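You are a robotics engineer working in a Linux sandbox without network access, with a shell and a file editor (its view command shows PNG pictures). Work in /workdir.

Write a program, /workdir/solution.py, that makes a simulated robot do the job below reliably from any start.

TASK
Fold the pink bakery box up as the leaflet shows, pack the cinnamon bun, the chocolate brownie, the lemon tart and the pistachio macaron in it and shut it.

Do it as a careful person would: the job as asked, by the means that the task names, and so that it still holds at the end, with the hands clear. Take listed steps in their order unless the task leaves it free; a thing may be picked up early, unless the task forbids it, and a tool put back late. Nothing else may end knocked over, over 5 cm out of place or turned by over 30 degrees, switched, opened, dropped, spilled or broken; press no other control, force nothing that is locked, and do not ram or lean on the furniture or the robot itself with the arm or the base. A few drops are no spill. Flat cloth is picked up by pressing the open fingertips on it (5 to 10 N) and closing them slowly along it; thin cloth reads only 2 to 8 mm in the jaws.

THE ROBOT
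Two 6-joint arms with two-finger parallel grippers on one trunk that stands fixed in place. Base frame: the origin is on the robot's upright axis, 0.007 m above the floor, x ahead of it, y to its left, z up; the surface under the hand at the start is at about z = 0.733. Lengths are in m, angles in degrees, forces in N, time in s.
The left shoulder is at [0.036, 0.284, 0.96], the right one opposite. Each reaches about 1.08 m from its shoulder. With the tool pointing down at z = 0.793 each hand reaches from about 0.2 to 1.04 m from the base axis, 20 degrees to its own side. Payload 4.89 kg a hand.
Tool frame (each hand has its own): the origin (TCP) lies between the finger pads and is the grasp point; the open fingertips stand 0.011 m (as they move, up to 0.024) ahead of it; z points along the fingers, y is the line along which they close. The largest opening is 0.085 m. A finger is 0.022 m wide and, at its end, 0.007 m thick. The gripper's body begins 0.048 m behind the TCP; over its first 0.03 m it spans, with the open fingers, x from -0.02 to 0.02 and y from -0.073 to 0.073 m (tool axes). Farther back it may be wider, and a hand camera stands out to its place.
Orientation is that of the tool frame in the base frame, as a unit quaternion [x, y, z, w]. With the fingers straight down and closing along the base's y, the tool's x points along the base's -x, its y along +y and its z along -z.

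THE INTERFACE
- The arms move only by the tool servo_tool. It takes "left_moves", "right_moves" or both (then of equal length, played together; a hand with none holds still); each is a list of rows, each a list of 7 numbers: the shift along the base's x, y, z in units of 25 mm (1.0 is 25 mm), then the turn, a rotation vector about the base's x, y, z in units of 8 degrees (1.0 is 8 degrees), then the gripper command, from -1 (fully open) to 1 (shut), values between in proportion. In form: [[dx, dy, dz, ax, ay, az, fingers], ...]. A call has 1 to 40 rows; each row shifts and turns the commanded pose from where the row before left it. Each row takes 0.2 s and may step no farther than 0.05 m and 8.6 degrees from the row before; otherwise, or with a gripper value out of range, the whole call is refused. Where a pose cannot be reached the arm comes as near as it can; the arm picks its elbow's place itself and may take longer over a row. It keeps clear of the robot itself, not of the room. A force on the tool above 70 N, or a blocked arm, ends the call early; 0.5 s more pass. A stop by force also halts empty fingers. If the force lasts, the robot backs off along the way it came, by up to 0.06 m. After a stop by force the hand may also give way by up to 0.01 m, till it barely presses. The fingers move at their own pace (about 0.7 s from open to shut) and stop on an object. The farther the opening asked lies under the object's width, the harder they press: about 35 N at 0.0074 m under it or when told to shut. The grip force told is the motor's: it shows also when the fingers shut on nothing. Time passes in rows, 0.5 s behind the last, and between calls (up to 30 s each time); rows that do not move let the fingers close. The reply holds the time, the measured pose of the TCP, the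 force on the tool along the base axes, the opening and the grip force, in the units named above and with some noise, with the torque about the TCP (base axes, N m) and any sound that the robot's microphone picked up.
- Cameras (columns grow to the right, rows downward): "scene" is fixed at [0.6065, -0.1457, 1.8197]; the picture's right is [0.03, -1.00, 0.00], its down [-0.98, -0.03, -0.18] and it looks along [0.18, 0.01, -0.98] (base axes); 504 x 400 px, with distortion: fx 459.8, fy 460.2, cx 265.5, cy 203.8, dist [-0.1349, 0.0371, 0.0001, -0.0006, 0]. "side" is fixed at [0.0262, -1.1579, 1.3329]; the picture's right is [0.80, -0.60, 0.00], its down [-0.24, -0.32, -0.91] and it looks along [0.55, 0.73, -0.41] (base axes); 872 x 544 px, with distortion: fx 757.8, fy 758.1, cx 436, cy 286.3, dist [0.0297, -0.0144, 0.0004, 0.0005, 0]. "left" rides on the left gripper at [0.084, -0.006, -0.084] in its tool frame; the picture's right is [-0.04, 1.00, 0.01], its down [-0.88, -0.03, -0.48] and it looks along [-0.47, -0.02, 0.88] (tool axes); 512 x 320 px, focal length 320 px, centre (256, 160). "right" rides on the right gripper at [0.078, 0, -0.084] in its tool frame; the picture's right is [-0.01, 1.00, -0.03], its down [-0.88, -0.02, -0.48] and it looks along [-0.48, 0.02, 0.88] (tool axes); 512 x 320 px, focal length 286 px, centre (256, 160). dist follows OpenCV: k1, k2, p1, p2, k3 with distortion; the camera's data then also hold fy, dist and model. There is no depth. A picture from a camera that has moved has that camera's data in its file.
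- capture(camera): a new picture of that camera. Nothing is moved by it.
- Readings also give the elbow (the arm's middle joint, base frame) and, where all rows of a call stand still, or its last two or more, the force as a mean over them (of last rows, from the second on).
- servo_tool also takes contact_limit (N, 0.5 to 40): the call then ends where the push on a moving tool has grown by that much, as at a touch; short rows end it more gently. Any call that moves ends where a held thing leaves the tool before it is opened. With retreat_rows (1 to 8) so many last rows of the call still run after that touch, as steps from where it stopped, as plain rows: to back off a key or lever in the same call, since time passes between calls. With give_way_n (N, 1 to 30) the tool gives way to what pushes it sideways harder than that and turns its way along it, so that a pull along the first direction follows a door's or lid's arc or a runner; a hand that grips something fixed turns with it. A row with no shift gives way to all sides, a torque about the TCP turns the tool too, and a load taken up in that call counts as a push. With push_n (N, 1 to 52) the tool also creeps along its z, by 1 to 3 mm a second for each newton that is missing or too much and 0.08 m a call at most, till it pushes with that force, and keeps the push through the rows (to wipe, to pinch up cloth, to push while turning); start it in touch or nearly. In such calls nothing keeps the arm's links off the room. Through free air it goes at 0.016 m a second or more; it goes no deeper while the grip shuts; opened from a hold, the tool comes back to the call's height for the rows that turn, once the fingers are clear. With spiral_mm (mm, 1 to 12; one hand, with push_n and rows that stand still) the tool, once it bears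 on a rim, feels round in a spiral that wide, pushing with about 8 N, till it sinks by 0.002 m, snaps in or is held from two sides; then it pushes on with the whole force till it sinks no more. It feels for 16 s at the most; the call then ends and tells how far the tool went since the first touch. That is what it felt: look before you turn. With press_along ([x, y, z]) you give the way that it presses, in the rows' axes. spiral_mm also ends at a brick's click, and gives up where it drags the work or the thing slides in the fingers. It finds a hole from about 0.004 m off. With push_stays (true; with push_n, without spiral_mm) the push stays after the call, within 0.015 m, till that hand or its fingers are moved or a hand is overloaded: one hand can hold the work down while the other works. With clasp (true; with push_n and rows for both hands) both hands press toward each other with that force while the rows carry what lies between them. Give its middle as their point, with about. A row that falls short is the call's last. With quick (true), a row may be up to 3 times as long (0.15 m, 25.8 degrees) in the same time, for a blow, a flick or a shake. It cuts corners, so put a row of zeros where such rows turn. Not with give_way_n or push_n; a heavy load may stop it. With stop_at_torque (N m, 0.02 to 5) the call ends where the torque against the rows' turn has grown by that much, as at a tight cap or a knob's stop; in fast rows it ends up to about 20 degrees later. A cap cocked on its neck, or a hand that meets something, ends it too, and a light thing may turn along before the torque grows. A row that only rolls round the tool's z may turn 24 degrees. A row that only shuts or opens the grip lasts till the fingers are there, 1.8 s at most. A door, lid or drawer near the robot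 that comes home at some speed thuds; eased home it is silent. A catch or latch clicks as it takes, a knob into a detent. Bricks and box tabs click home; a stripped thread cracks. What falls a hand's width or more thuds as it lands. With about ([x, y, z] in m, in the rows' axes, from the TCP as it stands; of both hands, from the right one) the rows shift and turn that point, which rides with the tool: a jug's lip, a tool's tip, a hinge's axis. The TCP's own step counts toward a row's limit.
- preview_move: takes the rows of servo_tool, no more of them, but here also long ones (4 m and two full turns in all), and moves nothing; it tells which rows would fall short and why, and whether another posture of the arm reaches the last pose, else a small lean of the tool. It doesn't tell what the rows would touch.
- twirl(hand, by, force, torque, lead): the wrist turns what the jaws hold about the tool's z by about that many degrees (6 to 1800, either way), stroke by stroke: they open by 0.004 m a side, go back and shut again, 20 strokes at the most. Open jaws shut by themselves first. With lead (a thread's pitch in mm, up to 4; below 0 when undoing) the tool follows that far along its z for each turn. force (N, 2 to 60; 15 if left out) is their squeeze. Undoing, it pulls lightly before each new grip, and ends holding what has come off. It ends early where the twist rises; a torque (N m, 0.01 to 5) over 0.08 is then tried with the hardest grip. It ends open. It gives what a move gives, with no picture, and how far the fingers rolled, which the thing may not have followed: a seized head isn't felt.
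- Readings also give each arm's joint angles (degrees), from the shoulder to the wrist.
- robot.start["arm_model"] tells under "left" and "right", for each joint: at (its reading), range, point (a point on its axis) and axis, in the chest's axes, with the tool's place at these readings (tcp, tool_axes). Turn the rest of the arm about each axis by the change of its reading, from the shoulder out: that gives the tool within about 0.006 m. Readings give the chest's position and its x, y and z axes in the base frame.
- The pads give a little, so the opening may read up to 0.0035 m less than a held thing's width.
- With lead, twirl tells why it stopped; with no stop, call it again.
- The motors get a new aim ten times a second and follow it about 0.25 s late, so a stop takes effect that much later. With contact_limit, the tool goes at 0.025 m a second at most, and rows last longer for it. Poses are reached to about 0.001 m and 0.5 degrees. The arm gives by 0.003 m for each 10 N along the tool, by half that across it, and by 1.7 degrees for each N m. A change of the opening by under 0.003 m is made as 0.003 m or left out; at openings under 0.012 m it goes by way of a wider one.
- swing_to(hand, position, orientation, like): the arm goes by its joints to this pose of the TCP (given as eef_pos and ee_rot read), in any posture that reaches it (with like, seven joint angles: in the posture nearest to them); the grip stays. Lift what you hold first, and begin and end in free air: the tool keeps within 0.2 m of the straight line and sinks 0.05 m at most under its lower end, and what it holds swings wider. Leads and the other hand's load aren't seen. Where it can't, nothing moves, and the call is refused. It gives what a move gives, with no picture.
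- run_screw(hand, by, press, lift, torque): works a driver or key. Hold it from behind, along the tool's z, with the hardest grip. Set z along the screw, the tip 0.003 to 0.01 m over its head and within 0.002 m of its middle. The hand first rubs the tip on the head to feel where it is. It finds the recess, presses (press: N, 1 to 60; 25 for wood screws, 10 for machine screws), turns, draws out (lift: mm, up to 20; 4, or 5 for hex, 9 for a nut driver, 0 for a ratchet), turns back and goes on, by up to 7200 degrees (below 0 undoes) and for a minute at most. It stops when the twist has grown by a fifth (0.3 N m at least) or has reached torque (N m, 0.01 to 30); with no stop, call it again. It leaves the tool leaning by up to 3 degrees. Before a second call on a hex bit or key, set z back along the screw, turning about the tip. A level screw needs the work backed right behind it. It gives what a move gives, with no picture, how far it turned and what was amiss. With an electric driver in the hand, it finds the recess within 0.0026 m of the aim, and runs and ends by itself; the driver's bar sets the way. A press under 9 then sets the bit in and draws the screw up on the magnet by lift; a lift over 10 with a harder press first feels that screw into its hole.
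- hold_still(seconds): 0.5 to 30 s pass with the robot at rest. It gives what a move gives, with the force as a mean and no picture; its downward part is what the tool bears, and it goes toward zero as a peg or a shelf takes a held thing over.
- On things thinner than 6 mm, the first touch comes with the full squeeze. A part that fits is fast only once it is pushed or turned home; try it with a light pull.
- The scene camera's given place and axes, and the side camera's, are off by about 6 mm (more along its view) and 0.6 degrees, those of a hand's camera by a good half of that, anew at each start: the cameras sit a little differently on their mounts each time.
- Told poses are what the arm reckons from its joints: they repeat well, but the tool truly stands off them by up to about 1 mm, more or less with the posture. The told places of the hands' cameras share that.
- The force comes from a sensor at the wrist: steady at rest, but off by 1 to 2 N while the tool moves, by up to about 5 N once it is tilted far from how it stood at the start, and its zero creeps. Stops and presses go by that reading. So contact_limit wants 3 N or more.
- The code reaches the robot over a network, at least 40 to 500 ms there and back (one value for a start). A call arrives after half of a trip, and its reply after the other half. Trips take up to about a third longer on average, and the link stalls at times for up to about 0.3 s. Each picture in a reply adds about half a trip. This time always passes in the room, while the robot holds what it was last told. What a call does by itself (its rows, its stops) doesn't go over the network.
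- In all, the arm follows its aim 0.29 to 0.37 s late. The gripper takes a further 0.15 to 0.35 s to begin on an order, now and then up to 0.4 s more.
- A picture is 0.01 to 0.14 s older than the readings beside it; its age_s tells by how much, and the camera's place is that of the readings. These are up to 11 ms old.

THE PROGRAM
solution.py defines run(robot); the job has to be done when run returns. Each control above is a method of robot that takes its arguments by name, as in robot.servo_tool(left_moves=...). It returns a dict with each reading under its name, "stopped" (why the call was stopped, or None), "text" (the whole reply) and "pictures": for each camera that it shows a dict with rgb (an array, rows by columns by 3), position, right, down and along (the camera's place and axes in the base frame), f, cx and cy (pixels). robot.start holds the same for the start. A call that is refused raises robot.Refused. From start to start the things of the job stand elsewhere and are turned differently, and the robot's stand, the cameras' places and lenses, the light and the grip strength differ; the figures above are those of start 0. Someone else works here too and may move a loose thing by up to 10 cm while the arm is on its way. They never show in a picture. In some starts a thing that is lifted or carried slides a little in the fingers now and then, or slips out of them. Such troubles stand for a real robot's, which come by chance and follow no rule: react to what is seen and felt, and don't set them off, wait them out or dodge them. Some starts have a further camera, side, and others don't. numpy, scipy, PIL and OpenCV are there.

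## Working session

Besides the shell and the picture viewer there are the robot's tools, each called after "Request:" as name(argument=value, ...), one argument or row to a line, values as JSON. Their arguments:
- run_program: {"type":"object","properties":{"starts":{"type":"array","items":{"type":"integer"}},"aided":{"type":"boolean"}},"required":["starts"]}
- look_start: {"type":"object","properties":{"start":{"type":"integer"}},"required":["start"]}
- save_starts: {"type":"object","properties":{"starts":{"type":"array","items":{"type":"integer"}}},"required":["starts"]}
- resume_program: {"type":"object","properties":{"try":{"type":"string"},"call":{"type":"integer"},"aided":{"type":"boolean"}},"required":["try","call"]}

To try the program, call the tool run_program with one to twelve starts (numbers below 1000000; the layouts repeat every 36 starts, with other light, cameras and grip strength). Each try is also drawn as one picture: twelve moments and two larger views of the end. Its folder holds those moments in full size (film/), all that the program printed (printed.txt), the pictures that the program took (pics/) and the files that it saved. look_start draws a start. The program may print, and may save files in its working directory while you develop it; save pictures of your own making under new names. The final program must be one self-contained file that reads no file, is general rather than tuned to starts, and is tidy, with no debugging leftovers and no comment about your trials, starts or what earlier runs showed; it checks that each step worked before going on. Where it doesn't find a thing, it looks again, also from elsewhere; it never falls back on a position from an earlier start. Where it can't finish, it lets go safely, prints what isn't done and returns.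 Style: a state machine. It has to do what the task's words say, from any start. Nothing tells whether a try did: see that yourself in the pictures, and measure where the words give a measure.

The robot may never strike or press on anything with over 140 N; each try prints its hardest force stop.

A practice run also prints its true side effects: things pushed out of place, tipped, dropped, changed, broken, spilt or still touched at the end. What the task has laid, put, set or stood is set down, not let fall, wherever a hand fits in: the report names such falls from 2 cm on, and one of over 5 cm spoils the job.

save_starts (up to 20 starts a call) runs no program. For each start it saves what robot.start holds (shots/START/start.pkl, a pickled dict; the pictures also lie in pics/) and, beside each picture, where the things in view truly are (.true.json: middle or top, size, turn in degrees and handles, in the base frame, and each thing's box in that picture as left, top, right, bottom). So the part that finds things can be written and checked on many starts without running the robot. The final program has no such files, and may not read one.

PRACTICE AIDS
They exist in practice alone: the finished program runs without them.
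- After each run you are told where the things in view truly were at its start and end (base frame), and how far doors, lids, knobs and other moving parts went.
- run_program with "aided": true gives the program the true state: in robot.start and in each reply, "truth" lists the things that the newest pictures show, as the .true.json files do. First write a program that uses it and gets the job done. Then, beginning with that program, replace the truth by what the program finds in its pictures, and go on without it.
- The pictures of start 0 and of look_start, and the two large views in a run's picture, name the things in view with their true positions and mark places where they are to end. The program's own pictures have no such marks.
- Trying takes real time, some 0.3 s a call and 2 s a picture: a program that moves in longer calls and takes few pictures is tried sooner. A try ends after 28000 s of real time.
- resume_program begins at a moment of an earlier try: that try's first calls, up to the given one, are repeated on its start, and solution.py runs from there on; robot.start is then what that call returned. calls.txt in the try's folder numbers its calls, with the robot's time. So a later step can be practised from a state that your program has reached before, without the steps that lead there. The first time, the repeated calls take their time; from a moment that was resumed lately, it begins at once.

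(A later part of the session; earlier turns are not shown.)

```bash
cd /workdir; cat src/f_job.py
```

```text
# ----------------------------------------------------------------- the job

class Job:
    """The states of the job. Each does one step, checks it and raises Failed if it has not worked."""

    def __init__(self, robot):
        self.robot, self.arms = robot, Arms(robot)
        self.mounts, self.angles, self.places, self.packed = {}, {}, {}, set()
        self.overview = self.edge = self.board = self.transfer = None
        self.pinching = self.locked = self.carrying = False

    @property
    def box(self):
        return self.arms.frame

    # ---- looking

    def look(self, camera):
        return View(camera, self.robot.capture(camera=camera)['pictures'][camera], self.mounts)

    def look_from(self, hand, pose):
        self.arms.travel(hand, pose)
        return self.look(hand)

    def look_over(self, hand, point=(0, 0, 0), distance=200):
        self.park(*set(HANDS) - {hand})
        return self.look_from(hand, overlooking(self.box, hand, point, distance))

    def park(self, *hands):
        """Takes hands up and back, out of the scene camera's way and out of each other's."""
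        for hand in hands:
            here, place = self.arms.aim(hand).position, self.box.from_base(PARKING[hand])
            if np.linalg.norm(here - place) > 20:
                self.arms.rise(hand, max(170 - here[2], 0))
                self.arms.travel(hand, Pose(place, stance(-self.box.yaw), OPEN))

    def follow(self, fit):
        if fit.share < 0.35:
            raise Failed('the box is not seen as expected')
        self.arms.frame = fit.frame

    def locate(self, views, **options):
        self.follow(fit_box(views, self.box, self.angles, **options))

    def find_box(self, **options):
        """Searches the whole table for the box, from the scene camera and failing that from the hands."""
        self.park(*HANDS)
        for camera in ('scene', 'right', 'left'):
            view = self.look_over(camera, distance=400) if camera in HANDS else self.look(camera)
            fit = fit_box([view], search_box(view, self.box, self.angles), self.angles, **options)
            if fit.share > 0.35:
                self.arms.frame = fit.frame
                return view
        raise Failed('the box is nowhere to be seen')

    def find_box_again(self):
        self.locate([self.find_box(), self.look_over('left')])
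        self.park('left')

    def check(self, view, hinge, angle, tolerance=15):
        """Checks that a hinge stands at about this angle, and follows the box if it has slid."""
        fit = fit_fold([view, self.look('scene')], self.box, self.angles, hinge, angle)
        self.follow(fit)
        self.angles.update({name: fit.angles[name] for name in fit.angles if name in ('back', hinge)})
        if abs(self.angles[hinge] - angle) > tolerance:
            raise Failed(f'the fold stands at {self.angles[hinge]:.0f} degrees instead of {angle}')

    # ---- the flat blank

    def find_blank(self):
        self.mounts.update({camera: np.zeros(6) for camera in ('scene',) + HANDS})
        self.arms.frame = Frame(WORKPLACE)
        self.overview = self.find_box(searches=(20, 10, 5, 2), height=5)

    def place_blank(self):
        """Feels the table's height and slides the blank to where both arms can work on it."""
        arms, rotation = self.arms, stance(0, 180, 6)
        self.park('left')
        views = [self.overview, self.look_from('right', at((-60, -90, 210), stance(70, 200, 10), OPEN)),
                 self.look_from('right', at((-20, -70, 150), rotation, OPEN))]
        self.locate(views, searches=(25, 12, 5, 2), height=15, calibrate=True)
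        arms.move('right', at((-20, -70, 20), rotation, 0, 5))
        if not arms.move('right', at((-20, -70, -15), rotation), step=2, contact_limit=3):
            raise Failed('the hand did not meet the blank')
        arms.frame = self.box.moved(w=arms.tip('right', x=HALF_FINGER)[2] - CARD)
        self.locate(views, searches=(5, 2), calibrate=True)
        self.edge = search_table_edge(self.overview, self.box)
        self.board = search_board(self.overview, self.edge)
        place, press = place_for_blank(self.edge, self.board, self.box), at((-20, -70, -5), rotation, rows=4)
        for _ in range(5):
            way = self.box.from_base(place.origin) * (1, 1, 0)
            if np.linalg.norm(way) < 7:
                break
            arms.move('right', shifted(press, 20 * W, 2), press)
            arms.move('right', shifted(press, way * (0.3, 0.6, 0)), shifted(press, 1.2 * way), step=3)
            arms.rise('right', 25)
            arms.frame = self.box.moved(*0.85 * way)
            self.locate([self.look('scene')], searches=(45, 22, 10, 5, 2))
        arms.rise('right', 80)
        views = [self.look_from(hand, at((u, v, 170), turned, OPEN)) for hand, u, v, turned in (
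            ('right', -40, -75, rotation), ('right', -40, -160, PRYING),
            ('left', -70, 130, PINCHING), ('left', -20, 110, HOLDING))]
        self.locate(views + [self.look('scene')], searches=(15, 8, 4, 2, 1), calibrate=True)
        if np.linalg.norm(self.box.origin - place.origin) > 14:
            raise Failed('the blank has not come to its place')

    # ---- sides and ears

    def pry(self, hand, pad, width, lifts, push):
        """Works a flat panel's edge up by the friction of one pad; returns the table's height as felt."""
        arms, outward = self.arms, pad(1, 0).position - pad(0, 0).position

        def felt(axis):
            return (arms.aim(hand).position - pad(0, 0).position) @ axis

        def lifted(angle):
            arms.move(hand, pad(width + 8, table + 3, 2), pad(width + 6, table - 0.5, 2),
                      pad(width + 3, table - 0.5, 2))
            unloaded = arms.force(hand)
            if not arms.move(hand, pad(width - 14, table - 0.5), step=1.5, contact_limit=5):
                raise Failed("the finger did not meet the card's edge")
            depth, more = felt(outward), 3.0
            for _ in range(5):
                depth -= more
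                arms.move(hand, pad(depth, table - 0.5, 2))
                more = min(2.5, 0.28 * (push - (arms.force(hand) - unloaded) @ outward))
                if more < 0.4:
                    break
            arms.move(hand, *[pad(depth + width * (cos(a) - 1), table + width * sin(a))
                              for a in np.linspace(3, angle, angle // 5 + 1)], Pose(rows=4))
            loaded = arms.force(hand)
            arms.move(hand, pad(width + 8, table + 0.88 * width * sin(angle), 3))
            return np.linalg.norm(loaded - arms.force(hand)) > 2

        arms.move(hand, pad(width - 15, 14, 4))
        if not arms.move(hand, pad(width - 15, -6), step=1.5, contact_limit=3):
            raise Failed('the finger did not meet the card')
        table = felt(W) - CARD
        arms.move(hand, pad(width - 15, table + 8), pad(width + 8, table + 8, 2))
        for lift in lifts:
            for _ in range(3):
                if lifted(lift):
                    break
        return table

    def raise_side(self, side):
        """Pries a side up and holds it far over, so that it stays nearly upright when it springs back."""
        arms, width, rotation = self.arms, 53.5, leaning(90 - 90 * side, 3.5) * PRYING

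        def pad(out, w, rows=1, v=45):
            return at((side * (86.5 + out), v, w), rotation, OPEN, rows, y=-side * OPEN / 2)

        def over(angle):
            return pad(41.5 * cos(angle) + 1.5 * sin(angle), table + 1.5 + 41.5 * sin(angle) - 1.5 * cos(angle), v=-5)

        arms.hold_down('left', (3, 78, 6), HOLDING, 40)
        arms.travel('right', pad(width - 15, 90, v=-30))
        if self.angles.get(('side', side), 0) < 15:
            table = self.pry('right', pad, width, (20, 40), 14)
        else:
            table = 0
            arms.move('right', pad(width + 8, 70, 2, -5))
        arms.move('right', pad(width + 6, table + 2, 3, -5), Pose(),
                  *[pad(width * cos(a) - 1, table + width * sin(a) - 12, v=-5) for a in np.linspace(16, 90, 13)])
        arms.move('right', *[over(a) for a in (100, 110, 120, 130, 139)])
        arms.wait(30)
        arms.move('right', *[over(a) for a in (115, 90, 60)], pad(25, 90, 2, -5))
        self.check(self.look_from('right', facing((55 * side, -50, 30), PRYING)), ('side', side), 80)

    def sweep_ear(self, hand, side, end, rotation, start, seconds):
        """Sweeps an ear round until it nearly lies on its side wall; it springs back to a right angle."""
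        arms, hinge = self.arms, (88 if self.locked else 91, 88, 0)

        def behind(angle, w=19):
            tip = np.interp(angle, (20, 110), (46, 40)) * arc(V, -U, angle) + 14 * arc(U, V, angle) + hinge + w * W
            return at(tip * (side, end, 1), rotation)

        arms.travel(hand, behind(start, 90))
        arms.move(hand, behind(start), step=30)
        arms.move(hand, *[behind(a) for a in np.arange(158, start + 8, -14.4)[::-1]], Pose(rows=5 * seconds))
        arms.move(hand, *[behind(a) for a in (130, 105, 80, 65)], behind(65, 90))
        self.check(self.look_from(hand, facing((60 * side, 85 * end, 30), rotation)), ('ear', side, end), 88)

    def turn_back_ear(self, side):
        self.arms.hold_down('left', (3, 78, 6), HOLDING, 40)
        self.angles['side', side] = 75
        self.sweep_ear('right', side, BACK, stance(90), -32, 1.6)

    def turn_front_ear(self, side):
        """Turns a front ear in, and then pushes its side upright until the ears stand on the base."""
        arms = self.arms
        if side == FAR:
            hand, rotation, v = 'right', stance(90, 180, 10), 0
            arms.hold_down('left', (-60, 185, 5), BESIDE, 30)
        else:
            hand, rotation, v = 'left', BESIDE, 70
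            arms.hold_down('right', (0, -48, 5), stance(90, -90, 18), 35)
            arms.let_up('left')
        self.sweep_ear(hand, side, FRONT, rotation, -32, 1.6)
        arms.move(hand, at((125 * side, v, 90), rotation, rows=5), at((125 * side, v, 42), rotation, rows=4))
        met = arms.move(hand, at((88 * side, v, 42), rotation), step=3, contact_limit=5)
        arms.move(hand, at((122 * side, v, 42), rotation, rows=6), at((122 * side, v, 95), rotation, rows=2))
        if not met:
            raise Failed('the side is not standing')
        self.angles['side', side] = 80

    # ---- the front wall

    def raise_front(self):
        """Pries the front wall's long strip up so far that a finger gets under it."""
        arms = self.arms

        def pad(out, w, rows=1, lean=20):
            return at((0, 148.5 + out, w), leaning(90, 3.5) * stance(0, 180, lean), OPEN, rows, y=OPEN / 2)

        arms.hold_down('right', (0, -48, 5), stance(90, -90, 18), 35)
        arms.travel('left', pad(38, 90))
        table = self.pry('left', pad, 53.5, (36, 48), 13)
        arms.move('left', pad(60, table + 2, 3), pad(50, table + 2, 2), *[
            pad(110.5 * cos(a) - 59, table + 110.5 * sin(a) - 17, lean=np.interp(a, (30, 70), (20, 28)))
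            for a in np.linspace(12, 86, 14)])
        arms.move('left', *[at((0, v, w), PINCHING, OPEN, 3, y=OPEN / 2) for v, w in ((152, 85), (204, 60))],
                  at((0, 165, 130), ROLLING, OPEN, 3))
        self.angles['top'] = 18
        self.check(self.look_from('left', facing((0, 150, 30), ROLLING)), 'front', 32, 12)

    def roll_front(self):
        """Rolls the front wall over the ears while the right hand keeps the sides upright by the back ears."""
        arms, astride = self.arms, stance(90, -90, 10)

        def finger(*points):
            return [at((0, v, w), ROLLING) for v, w in points]

        def outer(v, w, gap=OPEN, lean=0.0, rows=1):
            return at((0, v, w), leaning(90, lean) * PINCHING, gap, rows, y=gap / 2)

        arms.let_up('right')
        arms.travel('right', at((0, -92, 100), astride, 80))
        arms.move('right', *[at((0, -92, w), astride, gap, 4) for w, gap in ((60, 80), (54, 72), (49, 62), (38, 62))])
        if 'inner' not in self.angles:
            arms.travel('left', at((0, 222, 130), ROLLING, 0, 4), at((0, 222, 48), ROLLING, 0, 4))
            arms.move('left', *finger((191, 49), (177, 64), (161, 77), (144, 88), (126, 97), (106, 104)))
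            arms.move('left', *finger((92, 103), (76, 99), (65, 92), (56, 83), (50, 71), (47, 58), (47, 49),
                                      (50, 41), (54, 35), (59, 30), (62, 28)), step=5)
            arms.wait(8)
            arms.move('left', *finger((50, 41), (48, 58), (60, 85), (90, 125)), step=12)
            self.angles.update(front=48, top=48, inner=48)
        arms.travel('left', outer(145, 115, rows=4), outer(145, 30, lean=10, rows=4))
        arms.move('left', *[outer(93 + 53 * cos(a), 53 * sin(a) - 10, lean=10 + 0.7 * (a - 45))
                            for a in (45, 55, 65, 75, 85, 90)])
        self.pinching = True
        arms.move('left', outer(93, 43, 50, 41, 5), Pose(rows=2), outer(93, 43, 46, 28, 3))
        for bend, w in ((90, 40), (105, 34), (120, 28), (135, 23), (150, 19), (165, 17), (180, 16)):
            span = 39 * arc(W, -V, bend) + CARD / 2 * arc(V, W, bend) + (0, -8.5, 54.6 - w)
            gap, lean = min(np.linalg.norm(span), 46), bearing(-span[1], span[2]) * (bend < 180)
            arms.move('left', outer(93, w, gap, lean, 3))
            if arms.squeeze('left') > 15 and arms.gap('left') > 35:
                raise Failed('the wall has jammed in the jaws')
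        arms.move('left', PINCH, Pose(rows=3))
        if arms.squeeze('left') < 5 or arms.gap('left') > 20:
            raise Failed('the rolled wall is not between the jaws')

    def lock_front(self):
        """Presses the rolled wall down, easing and renewing the pinch on it, until its tabs click in."""
        arms, rotation = self.arms, stance(90, -90, 35)
        arms.move('right', shifted(arms.aim('right'), 70 * W, 5))
        arms.move('right', at((40, -20, 110), rotation, 0, 5),
                  *[at((64, v, w), rotation, rows=3) for v, w in ((25, 85), (94.5, 85), (94.5, 64))])
        for _ in range(10):
            if arms.clicks or arms.force('right')[2] > 52:
                break
            arms.move('right', shifted(arms.aim('right'), -3.5 * W, 2))
            if arms.force('right')[2] > 15 and not arms.clicks:
                arms.move('left', Pose(gap=12), Pose(rows=3))
                arms.move('left', Pose(gap=PINCH.gap), Pose(rows=3))
        arms.move('right', at((64, 94.5, 85), rotation, rows=3), at((64, 25, 90), rotation, rows=3),
                  at((20, -40, 140), rotation))
        if not arms.clicks:
            raise Failed("the front wall's tabs have not clicked in")
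        self.locked = True
        self.angles.update(front=90, top=85, inner=95)
        for side in (NEAR, FAR):
            self.angles.update({('side', side): 90, ('ear', side, FRONT): 90})

    # ---- back wall and lid

    def pinch_tray(self, press=0):
        """Holds the tray by its front wall, bearing down by so many mm; returns the pose of the hold."""
        arms = self.arms
        if not self.pinching:
            arms.travel('left', shifted(PINCH, 90 * W)._replace(gap=34), PINCH._replace(gap=34, rows=5))
            self.pinching = True
        pinch = Pose(np.r_[arms.aim('left').position[:2], PINCH.position[2]], arms.aim('left').rotation, 1, 3)
        arms.move('left', shifted(pinch, -press * W, 3))
        return pinch

    def release_tray(self):
        if self.pinching:
            self.pinching = False
            self.arms.move('left', Pose(gap=34 if self.locked else 75, rows=3), Pose(rows=3))
            self.arms.rise('left', 100)

    def place_tray(self):
        """Slides the tray, by its front wall, to where the lid and the pastries are handy."""
        arms, place = self.arms, place_for_tray(self.edge, self.board, self.box)
        pinch = self.pinch_tray()
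        arms.travel('right', OVER_LID)
        arms.frame = place
        arms.move('left', pinch._replace(rows=10), step=12)
        self.locate([self.look_from('right', shifted(OVER_LID, -70 * W)), self.look('scene')])

    def square_ear(self, side):
        """Creases a back ear anew, so that it is out of the back wall's way."""
        self.pinch_tray()
        self.sweep_ear('right', side, BACK, stance(90), 50, 6)

    def raise_back(self, radius):
        """Tips the tray so that a finger gets under the lid, and raises lid and back wall with it."""
        arms, pinch, under = self.arms, self.pinch_tray(), behind_lid(17, radius + 6, 4)
        arms.travel('right', at((0, -radius - 190, 170), under.rotation))
        arms.move('left', *[tipped(pinch, a) for a in np.linspace(0, 26, 9)])
        arms.move('right', shifted(under, -70 * V, 4), under)
        arms.move('left', *[tipped(pinch, a) for a in np.linspace(23, 0, 8)])
        arms.move('right', *[behind_lid(a, radius + np.interp(a, (17, 50), (6, 0))) for a in np.linspace(25, 105, 14)])
        arms.wait(8)
        arms.move('right', *[behind_lid(a, radius) for a in range(95, 30, -10)], behind_lid(30, radius + 70),
                  behind_lid(55, 330))
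        self.angles['lid'] = 6
        self.check(self.look_from('right', OVER_LID), 'back', 36, 20)

    def bend_rim(self, side):
        """Twists a wing, or the flap, to a right angle between the jaws; it springs half way back."""
        arms, astride, hinge = self.arms, partial(astride_rim, side, 32), ('wing', side) if side else 'flap'
        first, *further = [(bend, 45 + bend / 2) for bend in np.linspace(self.angles.get(hinge, 0), 70, 5)]
        self.pinch_tray(7)
        arms.travel('right', *[astride_rim(side, a, *first, 60, off=40) for a in (68, *range(62, 31, -5))])
        arms.move('right', astride(*first, 20, 5))
        arms.move('right', *[astride(*way, gap, 2) for way, gap in zip(further, (15, 12, 9, 6))])
        arms.move('right', *[astride(a, a + 8, 6) for a in np.linspace(80, 110 if side else 100, 5)])
        arms.move('right', *[astride(*way, 2) for way in ((90, 102, 14), (75, 94, 24), (60, 86, 34), (45, 80, 44))])
        arms.move('right', *[astride_rim(side, a, 45, 80, 44) for a in np.linspace(37, 68 if side else 56, 5)])
        self.check(self.look_from('right', OVER_LID), hinge, 55, 15 if side else 25)

    def lay_lid_flat(self):
        def on_inside(angle, rows=1):
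            up, inward = lid_axes(angle)
            return at(BACK_HINGE + 165 * up + CARD / 2 * inward, leaning(180, 10) * stance(0, 90, min(angle, 15)),
                      rows=rows, x=HALF_FINGER, y=-7)

        self.pinch_tray()
        self.arms.travel('right', shifted(on_inside(55), 110 * W), on_inside(55, 4),
                         *[on_inside(a) for a in np.linspace(50, 0, 11)], Pose(rows=10))
        self.arms.rise('right', 90)
        self.angles['lid'] = 2
        self.check(self.look_from('right', facing((0, -235, 20), stance(90, -90, 5), 190)), 'back', 0)

    def crease_wing(self, side):
        """Presses a wing down onto the flat lid, twice; it springs back to just past a right angle."""
        arms = self.arms
        self.pinch_tray(7)
        arms.travel('right', shifted(on_wing(side, 25), 90 * W), on_wing(side, 25, 4))
        arms.move('right', *[on_wing(side, a, 3) for a in (35, 50, 65, 80, 95, 110, 125, 140, 152, 164)])
        arms.move('right', *[on_wing(side, a, 2) for a in (150, 135, 120, 105, 120, 135, 150, 164, 175)])
        arms.wait(10)
        arms.move('right', *[on_wing(side, a) for a in range(160, 60, -15)], shifted(on_wing(side, 70), 70 * W, 3))
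        self.check(self.look_from('right', facing((20 * side, -235, 20), stance(90, -90, 5))), ('wing', side), 100, 12)

    # ---- packing

    def spot(self, view, name, around, reach):
        """How like a pastry the best match near a place is, and where that match stands."""
        place = search_pastry(view, PASTRIES[name], footing(self.box, self.board, around), reach)[1]
        return search_pastry(view, PASTRIES[name], footing(self.box, self.board, place), 15)

    def find_pastries(self):
        """Looks over the tray and the board, and then round them until every pastry has been seen."""
        self.release_tray()
        self.park(*HANDS)
        views = [self.look('scene'), self.look_over('left')]
        self.locate(views)
        self.board = search_board(views[0], self.edge)
        middle, scores = self.box.from_base(self.board.origin), dict.fromkeys(PASTRIES, 0)
        for aside in (0 * U, -120 * U, 120 * U, 120 * V):
            views.append(self.look_over('left', middle + aside, 280))
            for view, name in product(views, PASTRIES):
                score, place = self.spot(view, name, self.board.toward(self.box, 0.3), 300)
                if score > scores[name]:
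                    scores[name], self.places[name] = score, place
            if min(scores.values()) > SURE:
                break
            views.clear()
        if min(scores.values()) < LIKELY:
            raise Failed(f'the {min(scores, key=scores.get)} is nowhere to be seen')
        self.packed = {name for name in self.packed if in_tray(self.box, self.places[name])}

    def choose_pastry(self):
        """Plans which pastry is next and how it is to be taken, and goes over it for a close look."""
        waiting = set(PASTRIES) - self.packed
        if not waiting:
            return 'check the contents'
        self.transfer = plan_packing(self.box, self.angles, self.board, self.places, waiting)
        name, hand, expected = self.transfer.name, self.transfer.hand, self.places[self.transfer.name]
        if in_tray(self.box, expected):  # It has slipped in: it is set straight once, if the fingers fit round it.
            self.packed.add(name)
            if self.transfer.merit < 6:
                return 'choose a pastry'
        self.park(*set(HANDS) - {hand})
        hover = drawn_back(self.taking(), 70)._replace(gap=PASTRIES[name].width + 20, rows=3)
        self.arms.travel(hand, shifted(hover, 25 * W), hover, Pose())
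        score, place = self.spot(self.look(hand), name, expected, 60)
        if score < LIKELY:
            raise Failed(f'the {name} is not where it was seen')
        self.places[name] = place
        twist = ((place.yaw - expected.yaw + 45) % 90 - 45) * PASTRIES[name].square
        if np.linalg.norm(place.origin - expected.origin) > 15 or abs(twist) > 15:
            raise Failed(f'the {name} has moved')
        self.transfer = self.transfer._replace(take=self.transfer.take + twist)

    def taking(self):
        name = self.transfer.name
        return grasp(PASTRIES[name], self.box.from_base(self.places[name].origin), self.transfer.take, self.transfer.lean)

    def pick_pastry(self):
        """Closes the jaws on the pastry little by little, until they just hold it."""
        arms, name, hand = self.arms, self.transfer.name, self.transfer.hand
        width = PASTRIES[name].width
        around = self.taking()._replace(gap=width + 20)
        arms.move(hand, drawn_back(around, 42)._replace(rows=3))
        if arms.move(hand, around, step=3, contact_limit=3):
            raise Failed(f'the fingers met something beside the {name}')
        arms.move(hand, Pose(gap=width + 5, rows=3))
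        self.carrying = arms.grip_gently(hand, width - 15, PASTRIES[name].soft)
        if not self.carrying:
            arms.move(hand, around)
            raise Failed(f'the {name} is not between the jaws')

    def set_down(self, pose):
        """Carries the pastry over the walls to a place, lowers it until it stands and lets go."""
        arms, name, hand = self.arms, self.transfer.name, self.transfer.hand
        pose, height = pose._replace(gap=None), grasp(PASTRIES[name], CARRY * W, 0, self.transfer.lean).position[2]
        for end in (arms.aim(hand), pose):
            self.carrying = arms.carry(hand, shifted(end, (height - end.position[2]) * W, 6))
            if not self.carrying:
                raise Failed(f'the {name} has slipped out of the jaws')
        if not arms.move(hand, shifted(pose, 8 * W), step=4, contact_limit=3):
            arms.move(hand, shifted(pose, -1.5 * W), step=1.5, contact_limit=3)
        if arms.aim(hand).position[2] > pose.position[2] + 16:
            raise Failed(f'the {name} did not get down to its place')
        self.carrying = False
        arms.move(hand, Pose(gap=arms.aim(hand).gap + 13, rows=3), Pose(rows=2))
        arms.move(hand, drawn_back(arms.aim(hand), 35), shifted(drawn_back(arms.aim(hand), 35), 55 * W), step=15)

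    def pack_pastry(self):
        _, name, hand, lean, _, slot, heading = self.transfer
        self.set_down(grasp(PASTRIES[name], slot, heading, lean))
        self.places[name] = self.box.moved(*slot)
        self.packed.add(name)
        view = self.look_over(hand)
        self.locate([view])
        self.see_in_tray([view], name)
        return 'choose a pastry'

    def see_in_tray(self, views, name):
        score, place = max((self.spot(view, name, self.places[name], 15) for view in views), key=lambda seen: seen[0])
        if score < LIKELY:
            raise Failed(f'the {name} is not seen in the tray')
        self.places[name] = place

    def check_contents(self):
        views = [self.look_over('right'), self.look_over('left')]
        self.locate(views + [self.look('scene')])
        for name in PASTRIES:
            self.see_in_tray(views, name)

    # ---- shutting

    def lower_lid(self):
        """Brings the lid over with the right hand and leaves that hand on it."""
        arms, holding = self.arms, stance(-90, 100, 45)
        if self.angles['back'] + self.angles['lid'] > 130:
            arms.travel('right', shifted(on_lid(45, 128), 60 * W), on_lid(45, 128, 3), on_lid(64, 128, 4))
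            return
        arms.hold_down('left', (0, 82, 65), holding, 12)
        arms.travel('right', behind_lid(55, 330), behind_lid(35, 300), behind_lid(22, 270), behind_lid(22, 203, 3))
        arms.move('right', *[behind_lid(a, 203) for a in np.linspace(29, 90, 9)])
        arms.move('right', *[on_lid(a, np.interp(a, (0, 70), (145, 128))) for a in (10, 20, 30, 40, 50, 58, 64)])
        arms.let_up('left', (0, 12, 16))
        arms.move('left', at((0, 150, 85), holding, rows=3))

    def shut_lid(self):
        """Tucks the flap in while the right hand props the back wall, and presses the lid home."""
        arms = self.arms

        def prop(v, w, rows):
            return at((0, v, w), stance(90, -90, 30), rows=rows, x=-HALF_FINGER)

        arms.travel('left', at((0, 150, 150), on_flap(26, 47).rotation, rows=3),
                    on_flap(26, 47, 3, 25), on_flap(26, 50, 3), on_flap(25, 56))
        arms.move('right', shifted(arms.aim('right'), (0, -15, 25), 2), prop(-116, 90, 4), prop(-112, 46, 3),
                  prop(-97.5, 46, 3))
        arms.move('left', *[shifted(on_flap(slope, bend), -deeper * V, 3) for slope, bend, deeper in (
            (24, 65, 3), (23, 80, 4), (22, 92, 5), (20, 103, 6), (16, 104, 6), (13, 102, 6), (11, 98, 7))])
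        arms.move('right', prop(-104, 46, 2), prop(-104, 90, 2), on_lid(68, 110, 4))
        unloaded = arms.force('right')[2]
        for angle in (78, 82, 86, 90, 91.5):
            arms.move('right', on_lid(angle, 110, 3))
            if angle == 78:
                arms.move('left', *[shifted(arms.aim('left'), way, 3) for way in ((0, 40, 15), (0, 50, 70))])
            if arms.force('right')[2] > unloaded + 10:
                break
        arms.wait(10)
        arms.rise('right', 120)
        self.park('right')
        self.angles.update({'back': 90, 'lid': 55, 'flap': 87, ('wing', NEAR): 92, ('wing', FAR): 92})
        self.check(self.look_from('left', facing((0, 0, 70), PINCHING, 230)), 'lid', 95, 7)
        self.park('left')

    # ---- after a failure

    def let_go(self):
        """Puts back what is carried and takes both hands off the work."""
        if self.carrying:
            self.set_down(self.taking())
        for hand in HANDS:
            self.arms.let_up(hand)
        self.park('right')
        self.release_tray()
        self.park('left')
```

```bash
cd /workdir; cat src/a_geo.py src/d_plan.py; ls -la runs/055_start31 runs/055_start33 | head -40
```

```text
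"""Folds the pink bakery box, packs the four pastries in it and shuts it.

Lengths are in mm and angles in degrees. Work is planned in the box's frame: its
origin lies on the table under the middle of the base, u points to the far side
wall, v to the front wall (the robot's left) and w up.
"""
from collections import Counter, namedtuple
from contextlib import suppress
from functools import partial
from itertools import product

import cv2
import numpy as np
from scipy.ndimage import map_coordinates
from scipy.optimize import least_squares
from scipy.spatial.distance import cdist
from scipy.spatial.transform import Rotation

HANDS = ('left', 'right')
U, V, W = np.eye(3)
NEAR, FAR = -1, 1
BACK, FRONT = -1, 1


class Failed(Exception):
    """A step has not worked."""


# ---------------------------------------------------------------- geometry

def sin(angle):
    return np.sin(np.radians(angle))


def cos(angle):
    return np.cos(np.radians(angle))


def bearing(x, y):
    return np.degrees(np.arctan2(y, x))


def turn(axis, angle):
    return Rotation.from_rotvec(np.multiply(axis, angle), degrees=True)


def arc(first, second, angle):
    """The direction that lies at this angle from the first axis toward the second."""
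    return cos(angle) * first + sin(angle) * second


class Frame:
    """A level frame, placed in the robot's base frame."""

    def __init__(self, origin=(0, 0, 0), yaw=0.0):
        self.origin, self.yaw, self.rotation = np.array(origin, float), yaw, turn(W, yaw)

    def to_base(self, points):
        return self.rotation.apply(points) + self.origin

    def from_base(self, points):
        return self.rotation.apply(points - self.origin, inverse=True)

    def moved(self, u=0.0, v=0.0, w=0.0, yaw=0.0):
        return Frame(self.to_base([u, v, w]), self.yaw + yaw)

    def toward(self, other, share):
        return Frame(self.origin + share * (other.origin - self.origin), self.yaw + share * (other.yaw - self.yaw))

    def distance(self, other):
        """About how far the ends of the blank move between two places."""
        return np.hypot(np.linalg.norm(other.origin - self.origin), 4 * (other.yaw - self.yaw))


CARD = 3.0
Panel = namedtuple('Panel', 'parent hinge axis corners')


def cut_blank():
    """The panels of the flat blank, each with the hinge that joins it to its parent."""
    panels = {}

    def add(name, parent, hinge, outward, corners):
        panels[name] = Panel(parent, hinge * outward + CARD / 2 * W, np.cross(outward, W),
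                             np.array([(u, v, CARD / 2) for u, v in corners]))

    def strip(name, parent, v0, v1, u0, u1):
        add(name, parent, abs(v0), np.sign(v1) * V, [(-u0, v0), (u0, v0), (u1, v1), (-u1, v1)])

    strip('base', None, -91.5, 91.5, 86.5, 86.5)
    strip('front', 'base', 91.5, 144.6, 88, 88)
    strip('top', 'front', 144.6, 151.6, 84.5, 84.5)
    strip('inner', 'top', 151.6, 202, 84.5, 81.5)
    strip('back', 'base', -91.5, -144.6, 88, 88)
    strip('lid', 'back', -144.6, -318, 83.5, 83.5)
    strip('flap', 'lid', -318, -365, 78, 66.5)
    side = [(86.5, -88.2), (140.2, -88.2), (140.2, 88.2), (86.5, 88.2)]
    ear = [(90, 88.2), (138.8, 88.2), (138.8, 128), (129, 148.2), (90, 148.2)]
    wing = [(82, 152.5), (100, 160), (110, 171), (128, 201), (128, 295), (82, 313)]
    for s in (NEAR, FAR):
        add(('side', s), 'base', 86.5, s * U, [(s * u, v) for u, v in side])
        add(('wing', s), 'lid', 82, s * U, [(s * u, -v) for u, v in wing])
        for end in (BACK, FRONT):
            add(('ear', s, end), ('side', s), 88.2, end * V, [(s * u, end * v) for u, v in ear])
    return panels


PANELS = cut_blank()
Rims = namedtuple('Rims', 'panel point outward cut')


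def trace_rims():
    """Points along the edges of the flat panels; those that are on no crease are on a cut."""
    rims = []
    for index, (name, panel) in enumerate(PANELS.items()):
        creases = [other for other in PANELS.values() if other is panel or other.parent == name]
        for start, end in zip(np.roll(panel.corners, 1, axis=0), panel.corners):
            length = np.linalg.norm(end - start)
            outward = np.cross(end - start, W) / length
            outward *= np.sign(outward @ (start - panel.corners.mean(axis=0)))
            for point in np.linspace(start, end, int(length / 3) + 1)[1:-1]:
                cut = all(np.linalg.norm(np.cross(point - crease.hinge, crease.axis)) > 3 for crease in creases)
                rims.append((index, point, outward, cut))
    return Rims(*map(np.array, zip(*rims)))


RIMS = trace_rims()


def folded(angles):
    """Each panel's transform from the flat blank when the hinges stand at these angles."""
    placed = {None: np.eye(4)}
    for name, panel in PANELS.items():
        bend = np.eye(4)
        bend[:3, :3] = turn(panel.axis, angles.get(name, 0)).as_matrix()
        bend[:3, 3] = panel.hinge - bend[:3, :3] @ panel.hinge
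        placed[name] = placed[panel.parent] @ bend
    return np.array([placed[name] for name in PANELS])


def transform(matrices, points):
    return np.einsum('...ij,...j', matrices[..., :3, :3], points) + matrices[..., :3, 3]


def first_hit(shape, eye, points):
    """The share of its way at which each ray from the eye to a point meets the folded card, if it does."""
    hits = np.full(len(points), np.inf)
    for matrix, panel in zip(np.linalg.inv(shape), PANELS.values()):
        start, ends = transform(matrix, eye), transform(matrix, points)
        share = (CARD / 2 - start[2]) / (ends[:, 2] - start[2] + 1e-9)
        offsets = (start + share[:, None] * (ends - start))[:, None] - panel.corners
        turns = np.cross(offsets, np.roll(offsets, 1, axis=1))[..., 2]
        inside = (turns.min(axis=1) * turns.max(axis=1) > 0) & (share > 0)
        hits[inside] = np.minimum(hits, share)[inside]
    return hits


# ------------------------------------------------------- poses at the box

WORKPLACE = (800, 0, 738)
PARKING = {'left': np.array([400, 330, 1020]), 'right': np.array([400, -520, 1020])}
BACK_HINGE = np.array([0, -91.5, CARD / 2])
LID_HINGE = BACK_HINGE + 53.1 * W
FRONT_FOOT = 93.0 * V
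HOLDING = stance(-90, 120, 25)
BESIDE = stance(0, 135, 20)
PRYING = stance(90, -90, 24)
PINCHING = stance(0, 180, 26)
ROLLING = leaning(90, 8) * stance(0, 180, 28)
PINCH = at((0, 88, 16), PINCHING, 5, 3)
OVER_LID = at((0, -260, 245), stance(90, -90, 10), OPEN)


def lid_axes(angle):
    """The directions along the lid and out of its inner face when it is raised by this angle."""
    return arc(-V, W, angle), arc(W, V, angle)


def behind_lid(angle, radius, rows=1):
    """The shut fingers against the outside of the raised lid."""
    lean = np.interp(angle, (50, 90), (50, 28))
    return at(BACK_HINGE + radius * lid_axes(angle)[0] - CARD / 2 * lid_axes(angle)[1],
              stance(90, -90, lean), rows=rows, x=-HALF_FINGER)


def on_lid(angle, radius, rows=2):
    """The shut fingers on the lid when it is bent by this angle over the upright back wall."""
    out, inward = lid_axes(90 + angle)
    return at(LID_HINGE + radius * out - CARD / 2 * inward + 2 * W, stance(90, -90, 30), rows=rows,
              x=np.interp(angle, (50, 70), (-HALF_FINGER, HALF_FINGER)))


def on_flap(slope, bend, rows=2, off=0.0):
    """The shut fingers on the flap, with the lid at this slope and the flap bent by this angle."""
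    point = (LID_HINGE + 173.4 * arc(V, W, slope) + 27 * arc(V, W, slope - bend)
             + (CARD / 2 + off) * arc(V, W, slope - bend + 90))
    return at(point, stance(-90, 110, 30), rows=rows, x=-HALF_FINGER)


def astride_rim(side, raised, bend, twist, gap, rows=1, off=0.0):
    """The jaws round the rim of a wing (side 0: the flap) that is bent by one angle, turned by another."""
    up, inward = lid_axes(raised)
    if side:
        hinge, out, end, width, slant = BACK_HINGE + 184 * up + 82 * side * U, side * U, up, 46, 15
    else:
        hinge, out, end, width, slant = BACK_HINGE + 226.5 * up, up, -U, 47, 85
    flat, across = arc(out, inward, twist), arc(out, inward, twist + 90)
    z, x = -arc(end, flat, slant), arc(flat, -end, slant)
    rim = hinge + width * arc(out, inward, bend) + CARD / 2 * arc(out, inward, bend - 90)
    point = rim - 15 * flat + HALF_FINGER * x + (gap / 2 - off) * across
    x = x if side else -x
    return at(point, Rotation.from_matrix(np.c_[x, np.cross(z, x), z]), gap, rows)


def on_wing(side, bend, rows=1):
    """The shut fingers against a wing of the lid, which lies flat."""
    out = side * U
    rim = 82 * out - 235 * V + CARD / 2 * W + 46 * arc(out, W, bend) + CARD / 2 * arc(out, W, bend - 90)
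    point = (rim - np.interp(bend, (60, 110), (13, 9)) * arc(out, W, max(bend, 90))
             + np.interp(bend, (25, 35, 90, 135), (22, 13, 11, -5)) * out)
    return at(point, stance(90, -90, 15), rows=rows, x=HALF_FINGER)


def tipped(pinch, angle):
    """The pinch on the front wall when the tray is tipped onto its front edge."""
    rotation = turn(U, -angle)
    return Pose(FRONT_FOOT + rotation.apply(pinch.position - FRONT_FOOT), rotation * pinch.rotation)


def board_gap(board, place, front):
    """How far the box's front, at this distance from its middle, keeps from the board."""
    rim = np.linspace((-95, front, 0), (95, front, 0), 12)
    outside = abs(board.from_base(place.to_base(rim))[:, :2]) - BOARD[:2] / 2
    return np.linalg.norm(np.maximum(outside, 0), axis=1).min()


def spare_reach(place, poses):
    return min(posture_in(place, hand, pose)[0] for hand, pose in poses)


def place_for_blank(edge, board, box):
    """Where both arms reach the flat blank best; its near side lies well on or well over the table's edge."""
    farthest = [('left', at((0, 47, 58), ROLLING)), ('left', at((3, 78, 100), HOLDING)),
                ('right', at((128, 120, 90), stance(90, 180, 10))),
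                ('right', at((115, 45, 90), leaning(0, 3.5) * PRYING, OPEN))]
    (inset, here, _), options = edge.from_base(box.origin), []
    for closer in range(-60, 200, 5):
        for shift in range(-200, 101, 10):
            place = edge.moved(inset - closer, here + shift, 0, box.yaw - edge.yaw)
            pried, *corners = edge.from_base(place.to_base([(-140, 45, 0), (-88, -92, 0), (-88, 92, 0)]))[:, 0]
            gap = board_gap(board, place, 204)
            if gap > 30 and abs(pried) > 20 and min(corners) > 10:
                merit = (min(spare_reach(place, farthest), 25) + min(gap, 55) / 10
                         - abs(closer) / 8 - abs(shift) / 40)
                options.append((merit, place))
    return max(options, key=lambda option: option[0])[1]


def place_for_tray(edge, board, box):
    """Where the lid's wings are in the right arm's reach and the tray is handy for packing."""
    farthest = [('left', PINCH), ('right', astride_rim(FAR, 32, 0, 45, 60, off=40)),
                ('right', astride_rim(FAR, 68, 0, 45, 60, off=40)), ('right', shifted(on_wing(FAR, 25), 90 * W))]
    packing = [(hand, at((0, 0, 60), stance())) for hand in HANDS]
    here, options = edge.from_base(box.origin)[1], []
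    for inset in range(120, 201, 20):
        for shift in range(-40, 121, 20):
            for yaw in range(0, -26, -5):
                place = edge.moved(inset, here + shift, 0, yaw)
                wing = edge.from_base(place.to_base([-82, -235, 0]))[0]
                if board_gap(board, place, 95) > 80:
                    merit = (min(spare_reach(place, farthest), 25) + min(spare_reach(place, packing), 10) / 10
                             + min(wing, 20) / 5 + inset / 40 + yaw / 10 - abs(shift) / 100)
                    options.append((merit, place))
    return max(options, key=lambda option: option[0])[1]


runs/055_start31:
total 34268
drwxr-xr-x   4 agent agent   4096 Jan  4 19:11 .
drwxr-xr-x 121 agent agent   4096 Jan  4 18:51 ..
drwxr-xr-x   2 agent agent  20480 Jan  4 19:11 .link
-rw-r--r--   1 agent agent  14925 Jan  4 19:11 log.txt
drwxr-xr-x   2 agent agent   4096 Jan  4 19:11 pics
-rw-r--r--   1 agent agent     78 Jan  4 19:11 printed.txt
-rw-r--r--   1 agent agent  79269 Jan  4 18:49 solution.py
-rw-r--r--   1 agent agent   3669 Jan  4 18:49 st0.pkl
-rw-r--r--   1 agent agent 611876 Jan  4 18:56 st112.pkl
-rw-r--r--   1 agent agent 611906 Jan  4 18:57 st127.pkl
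-rw-r--r--   1 agent agent 611938 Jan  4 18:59 st152.pkl
-rw-r--r--   1 agent agent 611931 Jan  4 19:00 st173.pkl
-rw-r--r--   1 agent agent 611880 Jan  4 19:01 st194.pkl
-rw-r--r--   1 agent agent 611903 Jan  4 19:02 st200.pkl
-rw-r--r--   1 agent agent 611872 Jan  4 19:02 st208.pkl
-rw-r--r--   1 agent agent 611867 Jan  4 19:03 st216.pkl
-rw-r--r--   1 agent agent 611924 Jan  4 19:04 st227.pkl
-rw-r--r--   1 agent agent 611962 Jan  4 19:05 st238.pkl
-rw-r--r--   1 agent agent 611992 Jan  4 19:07 st249.pkl
-rw-r--r--   1 agent agent 612027 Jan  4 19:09 st261.pkl
-rw-r--r--   1 agent agent 611881 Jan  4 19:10 st268.pkl
-rw-r--r--   1 agent agent 611213 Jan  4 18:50 st29.pkl
-rw-r--r--   1 agent agent 609904 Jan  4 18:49 st5.pkl
-rw-r--r--   1 agent agent 611413 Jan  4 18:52 st59.pkl
-rw-r--r--   1 agent agent 611451 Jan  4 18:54 st83.pkl
-rw-r--r--   1 agent agent 611469 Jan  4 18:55 st90.pkl
-rw-r--r--   1 agent agent 611488 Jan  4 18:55 st97.pkl
-rw-r--r--   1 agent agent    903 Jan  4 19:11 sum.txt
-rw-r--r--   1 agent agent 610223 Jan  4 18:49 v005_scene.pkl
-rw-r--r--   1 agent agent 497152 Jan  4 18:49 v007_right.pkl
-rw-r--r--   1 agent agent 497152 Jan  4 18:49 v009_right.pkl
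-rw-r--r--   1 agent agent 610540 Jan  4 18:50 v015_scene.pkl
-rw-r--r--   1 agent agent 610540 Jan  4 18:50 v019_scene.pkl
-rw-r--r--   1 agent agent 497152 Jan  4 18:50 v022_right.pkl
-rw-r--r--   1 agent agent 497459 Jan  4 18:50 v024_right.pkl
-rw-r--r--   1 agent agent 497673 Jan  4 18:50 v026_left.pkl
-rw-r--r--   1 agent agent 497991 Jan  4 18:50 v028_left.pkl
-rw-r--r--   1 agent agent 611379 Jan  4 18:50 v029_scene.pkl
```

```bash
cd /workdir; for r in runs/055_*; do echo $r $(cat $r/printed.txt | head -3) '|' $(grep -c FAILED $r/sum.txt) $(tail -1 $r/sum.txt | cut -c1-60); done; grep -h -E "^(raise_front|roll_front|lock_front)" runs/055_*/sum.txt | sort | cut -c1-90
```

```text
runs/055_start31 Could not crease the near wing: the fold stands at 76 degrees instead of 100. | 1 crease_near_wing#268 ~76 FAILED the fold stands at 76 degree
runs/055_start32 | 0 crease_near_wing#248 ~99 [2,-1,1 0 0] RW103
runs/055_start33 Could not lock the front wall: the front wall's tabs have not clicked in. Could not roll the front wall: the rolled wall is not between the jaws. Could not roll the front wall: the rolled wall is not between the jaws. | 5 roll_front#271 FAILED the rolled wall is not between the jaw
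runs/055_start35 | 0 crease_far_wing#263 ~99 [2,1,0 -1 0] LW102
runs/055_start36 | 0 lay_lid_flat#240 ~2 [-1,-1,1 0 1] LID2
runs/055_start38 | 0 crease_near_wing#248 ~101 [2,0,1 0 0] RW102
runs/055_start40 | 0 crease_far_wing#258 ~101 [1,0,0 0 0] LW102
runs/055_start41 Could not bend the near wing: the fold stands at 35 degrees instead of 55. | 1 lay_lid_flat#268 ~1 [-1,-3,6 0 0]
runs/055_start53 | 0 lay_lid_flat#243 ~1 [0,-1,1 0 0] LID2
runs/055_start58 | 0 lay_lid_flat#244 ~-0 [-1,1,1 0 0] LID1
runs/055_start60 | 0 lay_lid_flat#256 ~0 [-1,-1,1 0 0] LID2
runs/055_start62 | 0 crease_near_wing#252 ~105 [1,-2,1 0 0] RW103
lock_front#163 [1,-1,1 0 0] IW97 WT84
lock_front#164 [-1,-1,2 0 1] RS89 IW97 WT83
lock_front#165 [2,0,0 0 0] RS89 WT82 IW99 LS89
lock_front#166 FAILED the front wall's tabs have not clicked in [-2,-62,1 -2 0] FW0 WT59 I
lock_front#166 [1,0,0 0 0] RS89 WT82 IW98 LS89
lock_front#166 [2,-1,0 0 0] RS89 WT83 LS89 IW98
lock_front#166 [4,0,1 0 0] WT84 IW97
lock_front#168 [2,-2,1 0 0] RS89 LS89 WT81 IW100
lock_front#170 [2,0,1 -1 0] WT91 IW90
lock_front#171 [1,0,0 0 0] WT86 IW95
lock_front#173 [3,0,4 0 2] LS89 IW100
lock_front#179 [4,0,1 1 0] RS89 WT83 IW97
raise_front#118 ~28 [-1,0,0 -1 0] IW20 FW28
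raise_front#118 ~31 [0,0,0 0 0] FW30 WT12 IW10
raise_front#119 ~30 [0,0,0 0 0] FW30 WT10 IW12
raise_front#120 ~30 [1,0,1 0 0] IW6 FW29 WT15
raise_front#120 ~32  FW31 WT14 IW5
raise_front#120 ~33 [0,1,0 0 0] FW31 WT14 IW6
raise_front#122 ~31 [2,0,1 0 0] FW30 WT7 IW14
raise_front#124 ~32 [1,1,1 1 0] FW31 WT14 IW6
raise_front#126 ~32 [0,0,1 0 0] FW31 WT8 IW12
raise_front#127 ~30 [0,1,1 0 0] FW30 WT8 IW14
raise_front#127 ~31 [0,1,0 0 0] FW31 WT7 IW12
raise_front#134 ~31 [3,0,1 0 0] FW30 WT11 IW10
roll_front#142  RS92 RFE90 IW117 FW90 LS92 WT63 LFE90
roll_front#143 [0,0,1 0 0] RS92 RFE90 IW116 FW90 LS92 WT64 LFE90
roll_front#144 [1,-1,0 0 0] RS92 RFE90 FW90 WT65 IW115 LS92 LFE90
roll_front#144 [2,0,0 0 0] RS91 RBE84 RFE90 FW90 WT70 LS89 IW110 LBE82 LFE90
roll_front#145 [0,-52,1 -1 0] RS76 FW14 WT72
roll_front#145 [0,0,0 -1 0] RS92 RFE90 FW90 WT65 IW114 LS92
roll_front#145 [1,-1,0 -1 0] RS92 RFE90 FW90 WT64 LS92 IW116 LFE90
roll_front#147 [0,-1,1 0 0] RS92 RFE90 LS92 FW90 WT64 IW115 LFE90
roll_front#149 [-2,-1,1 -2 0] RS90 RFE90 LS92 FW90 WT70 IW110 LFE90
roll_front#150 [0,0,0 0 0] RS92 RFE90 LS92 FW90 WT70 IW110 LFE90
roll_front#152 [-4,2,1 -2 0] RBE83 RS90 RFE90 FW89 WT83 LS91 IW84 LFE90
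roll_front#158  RS92 RFE90 FW90 LS92 WT66 IW114 LFE90
roll_front#196 FAILED the rolled wall is not between the jaws [1,-7,1 0 0] RBE91 RS92 RFE1
roll_front#221 FAILED the rolled wall is not between the jaws [-4,-34,1 -2 0] RBE116 RFE86
roll_front#246 FAILED the rolled wall is not between the jaws [3,-28,1 1 0] RBE110 WT103
roll_front#271 FAILED the rolled wall is not between the jaws [0,-57,1 0 0] RBE86 RS79 FW1
```

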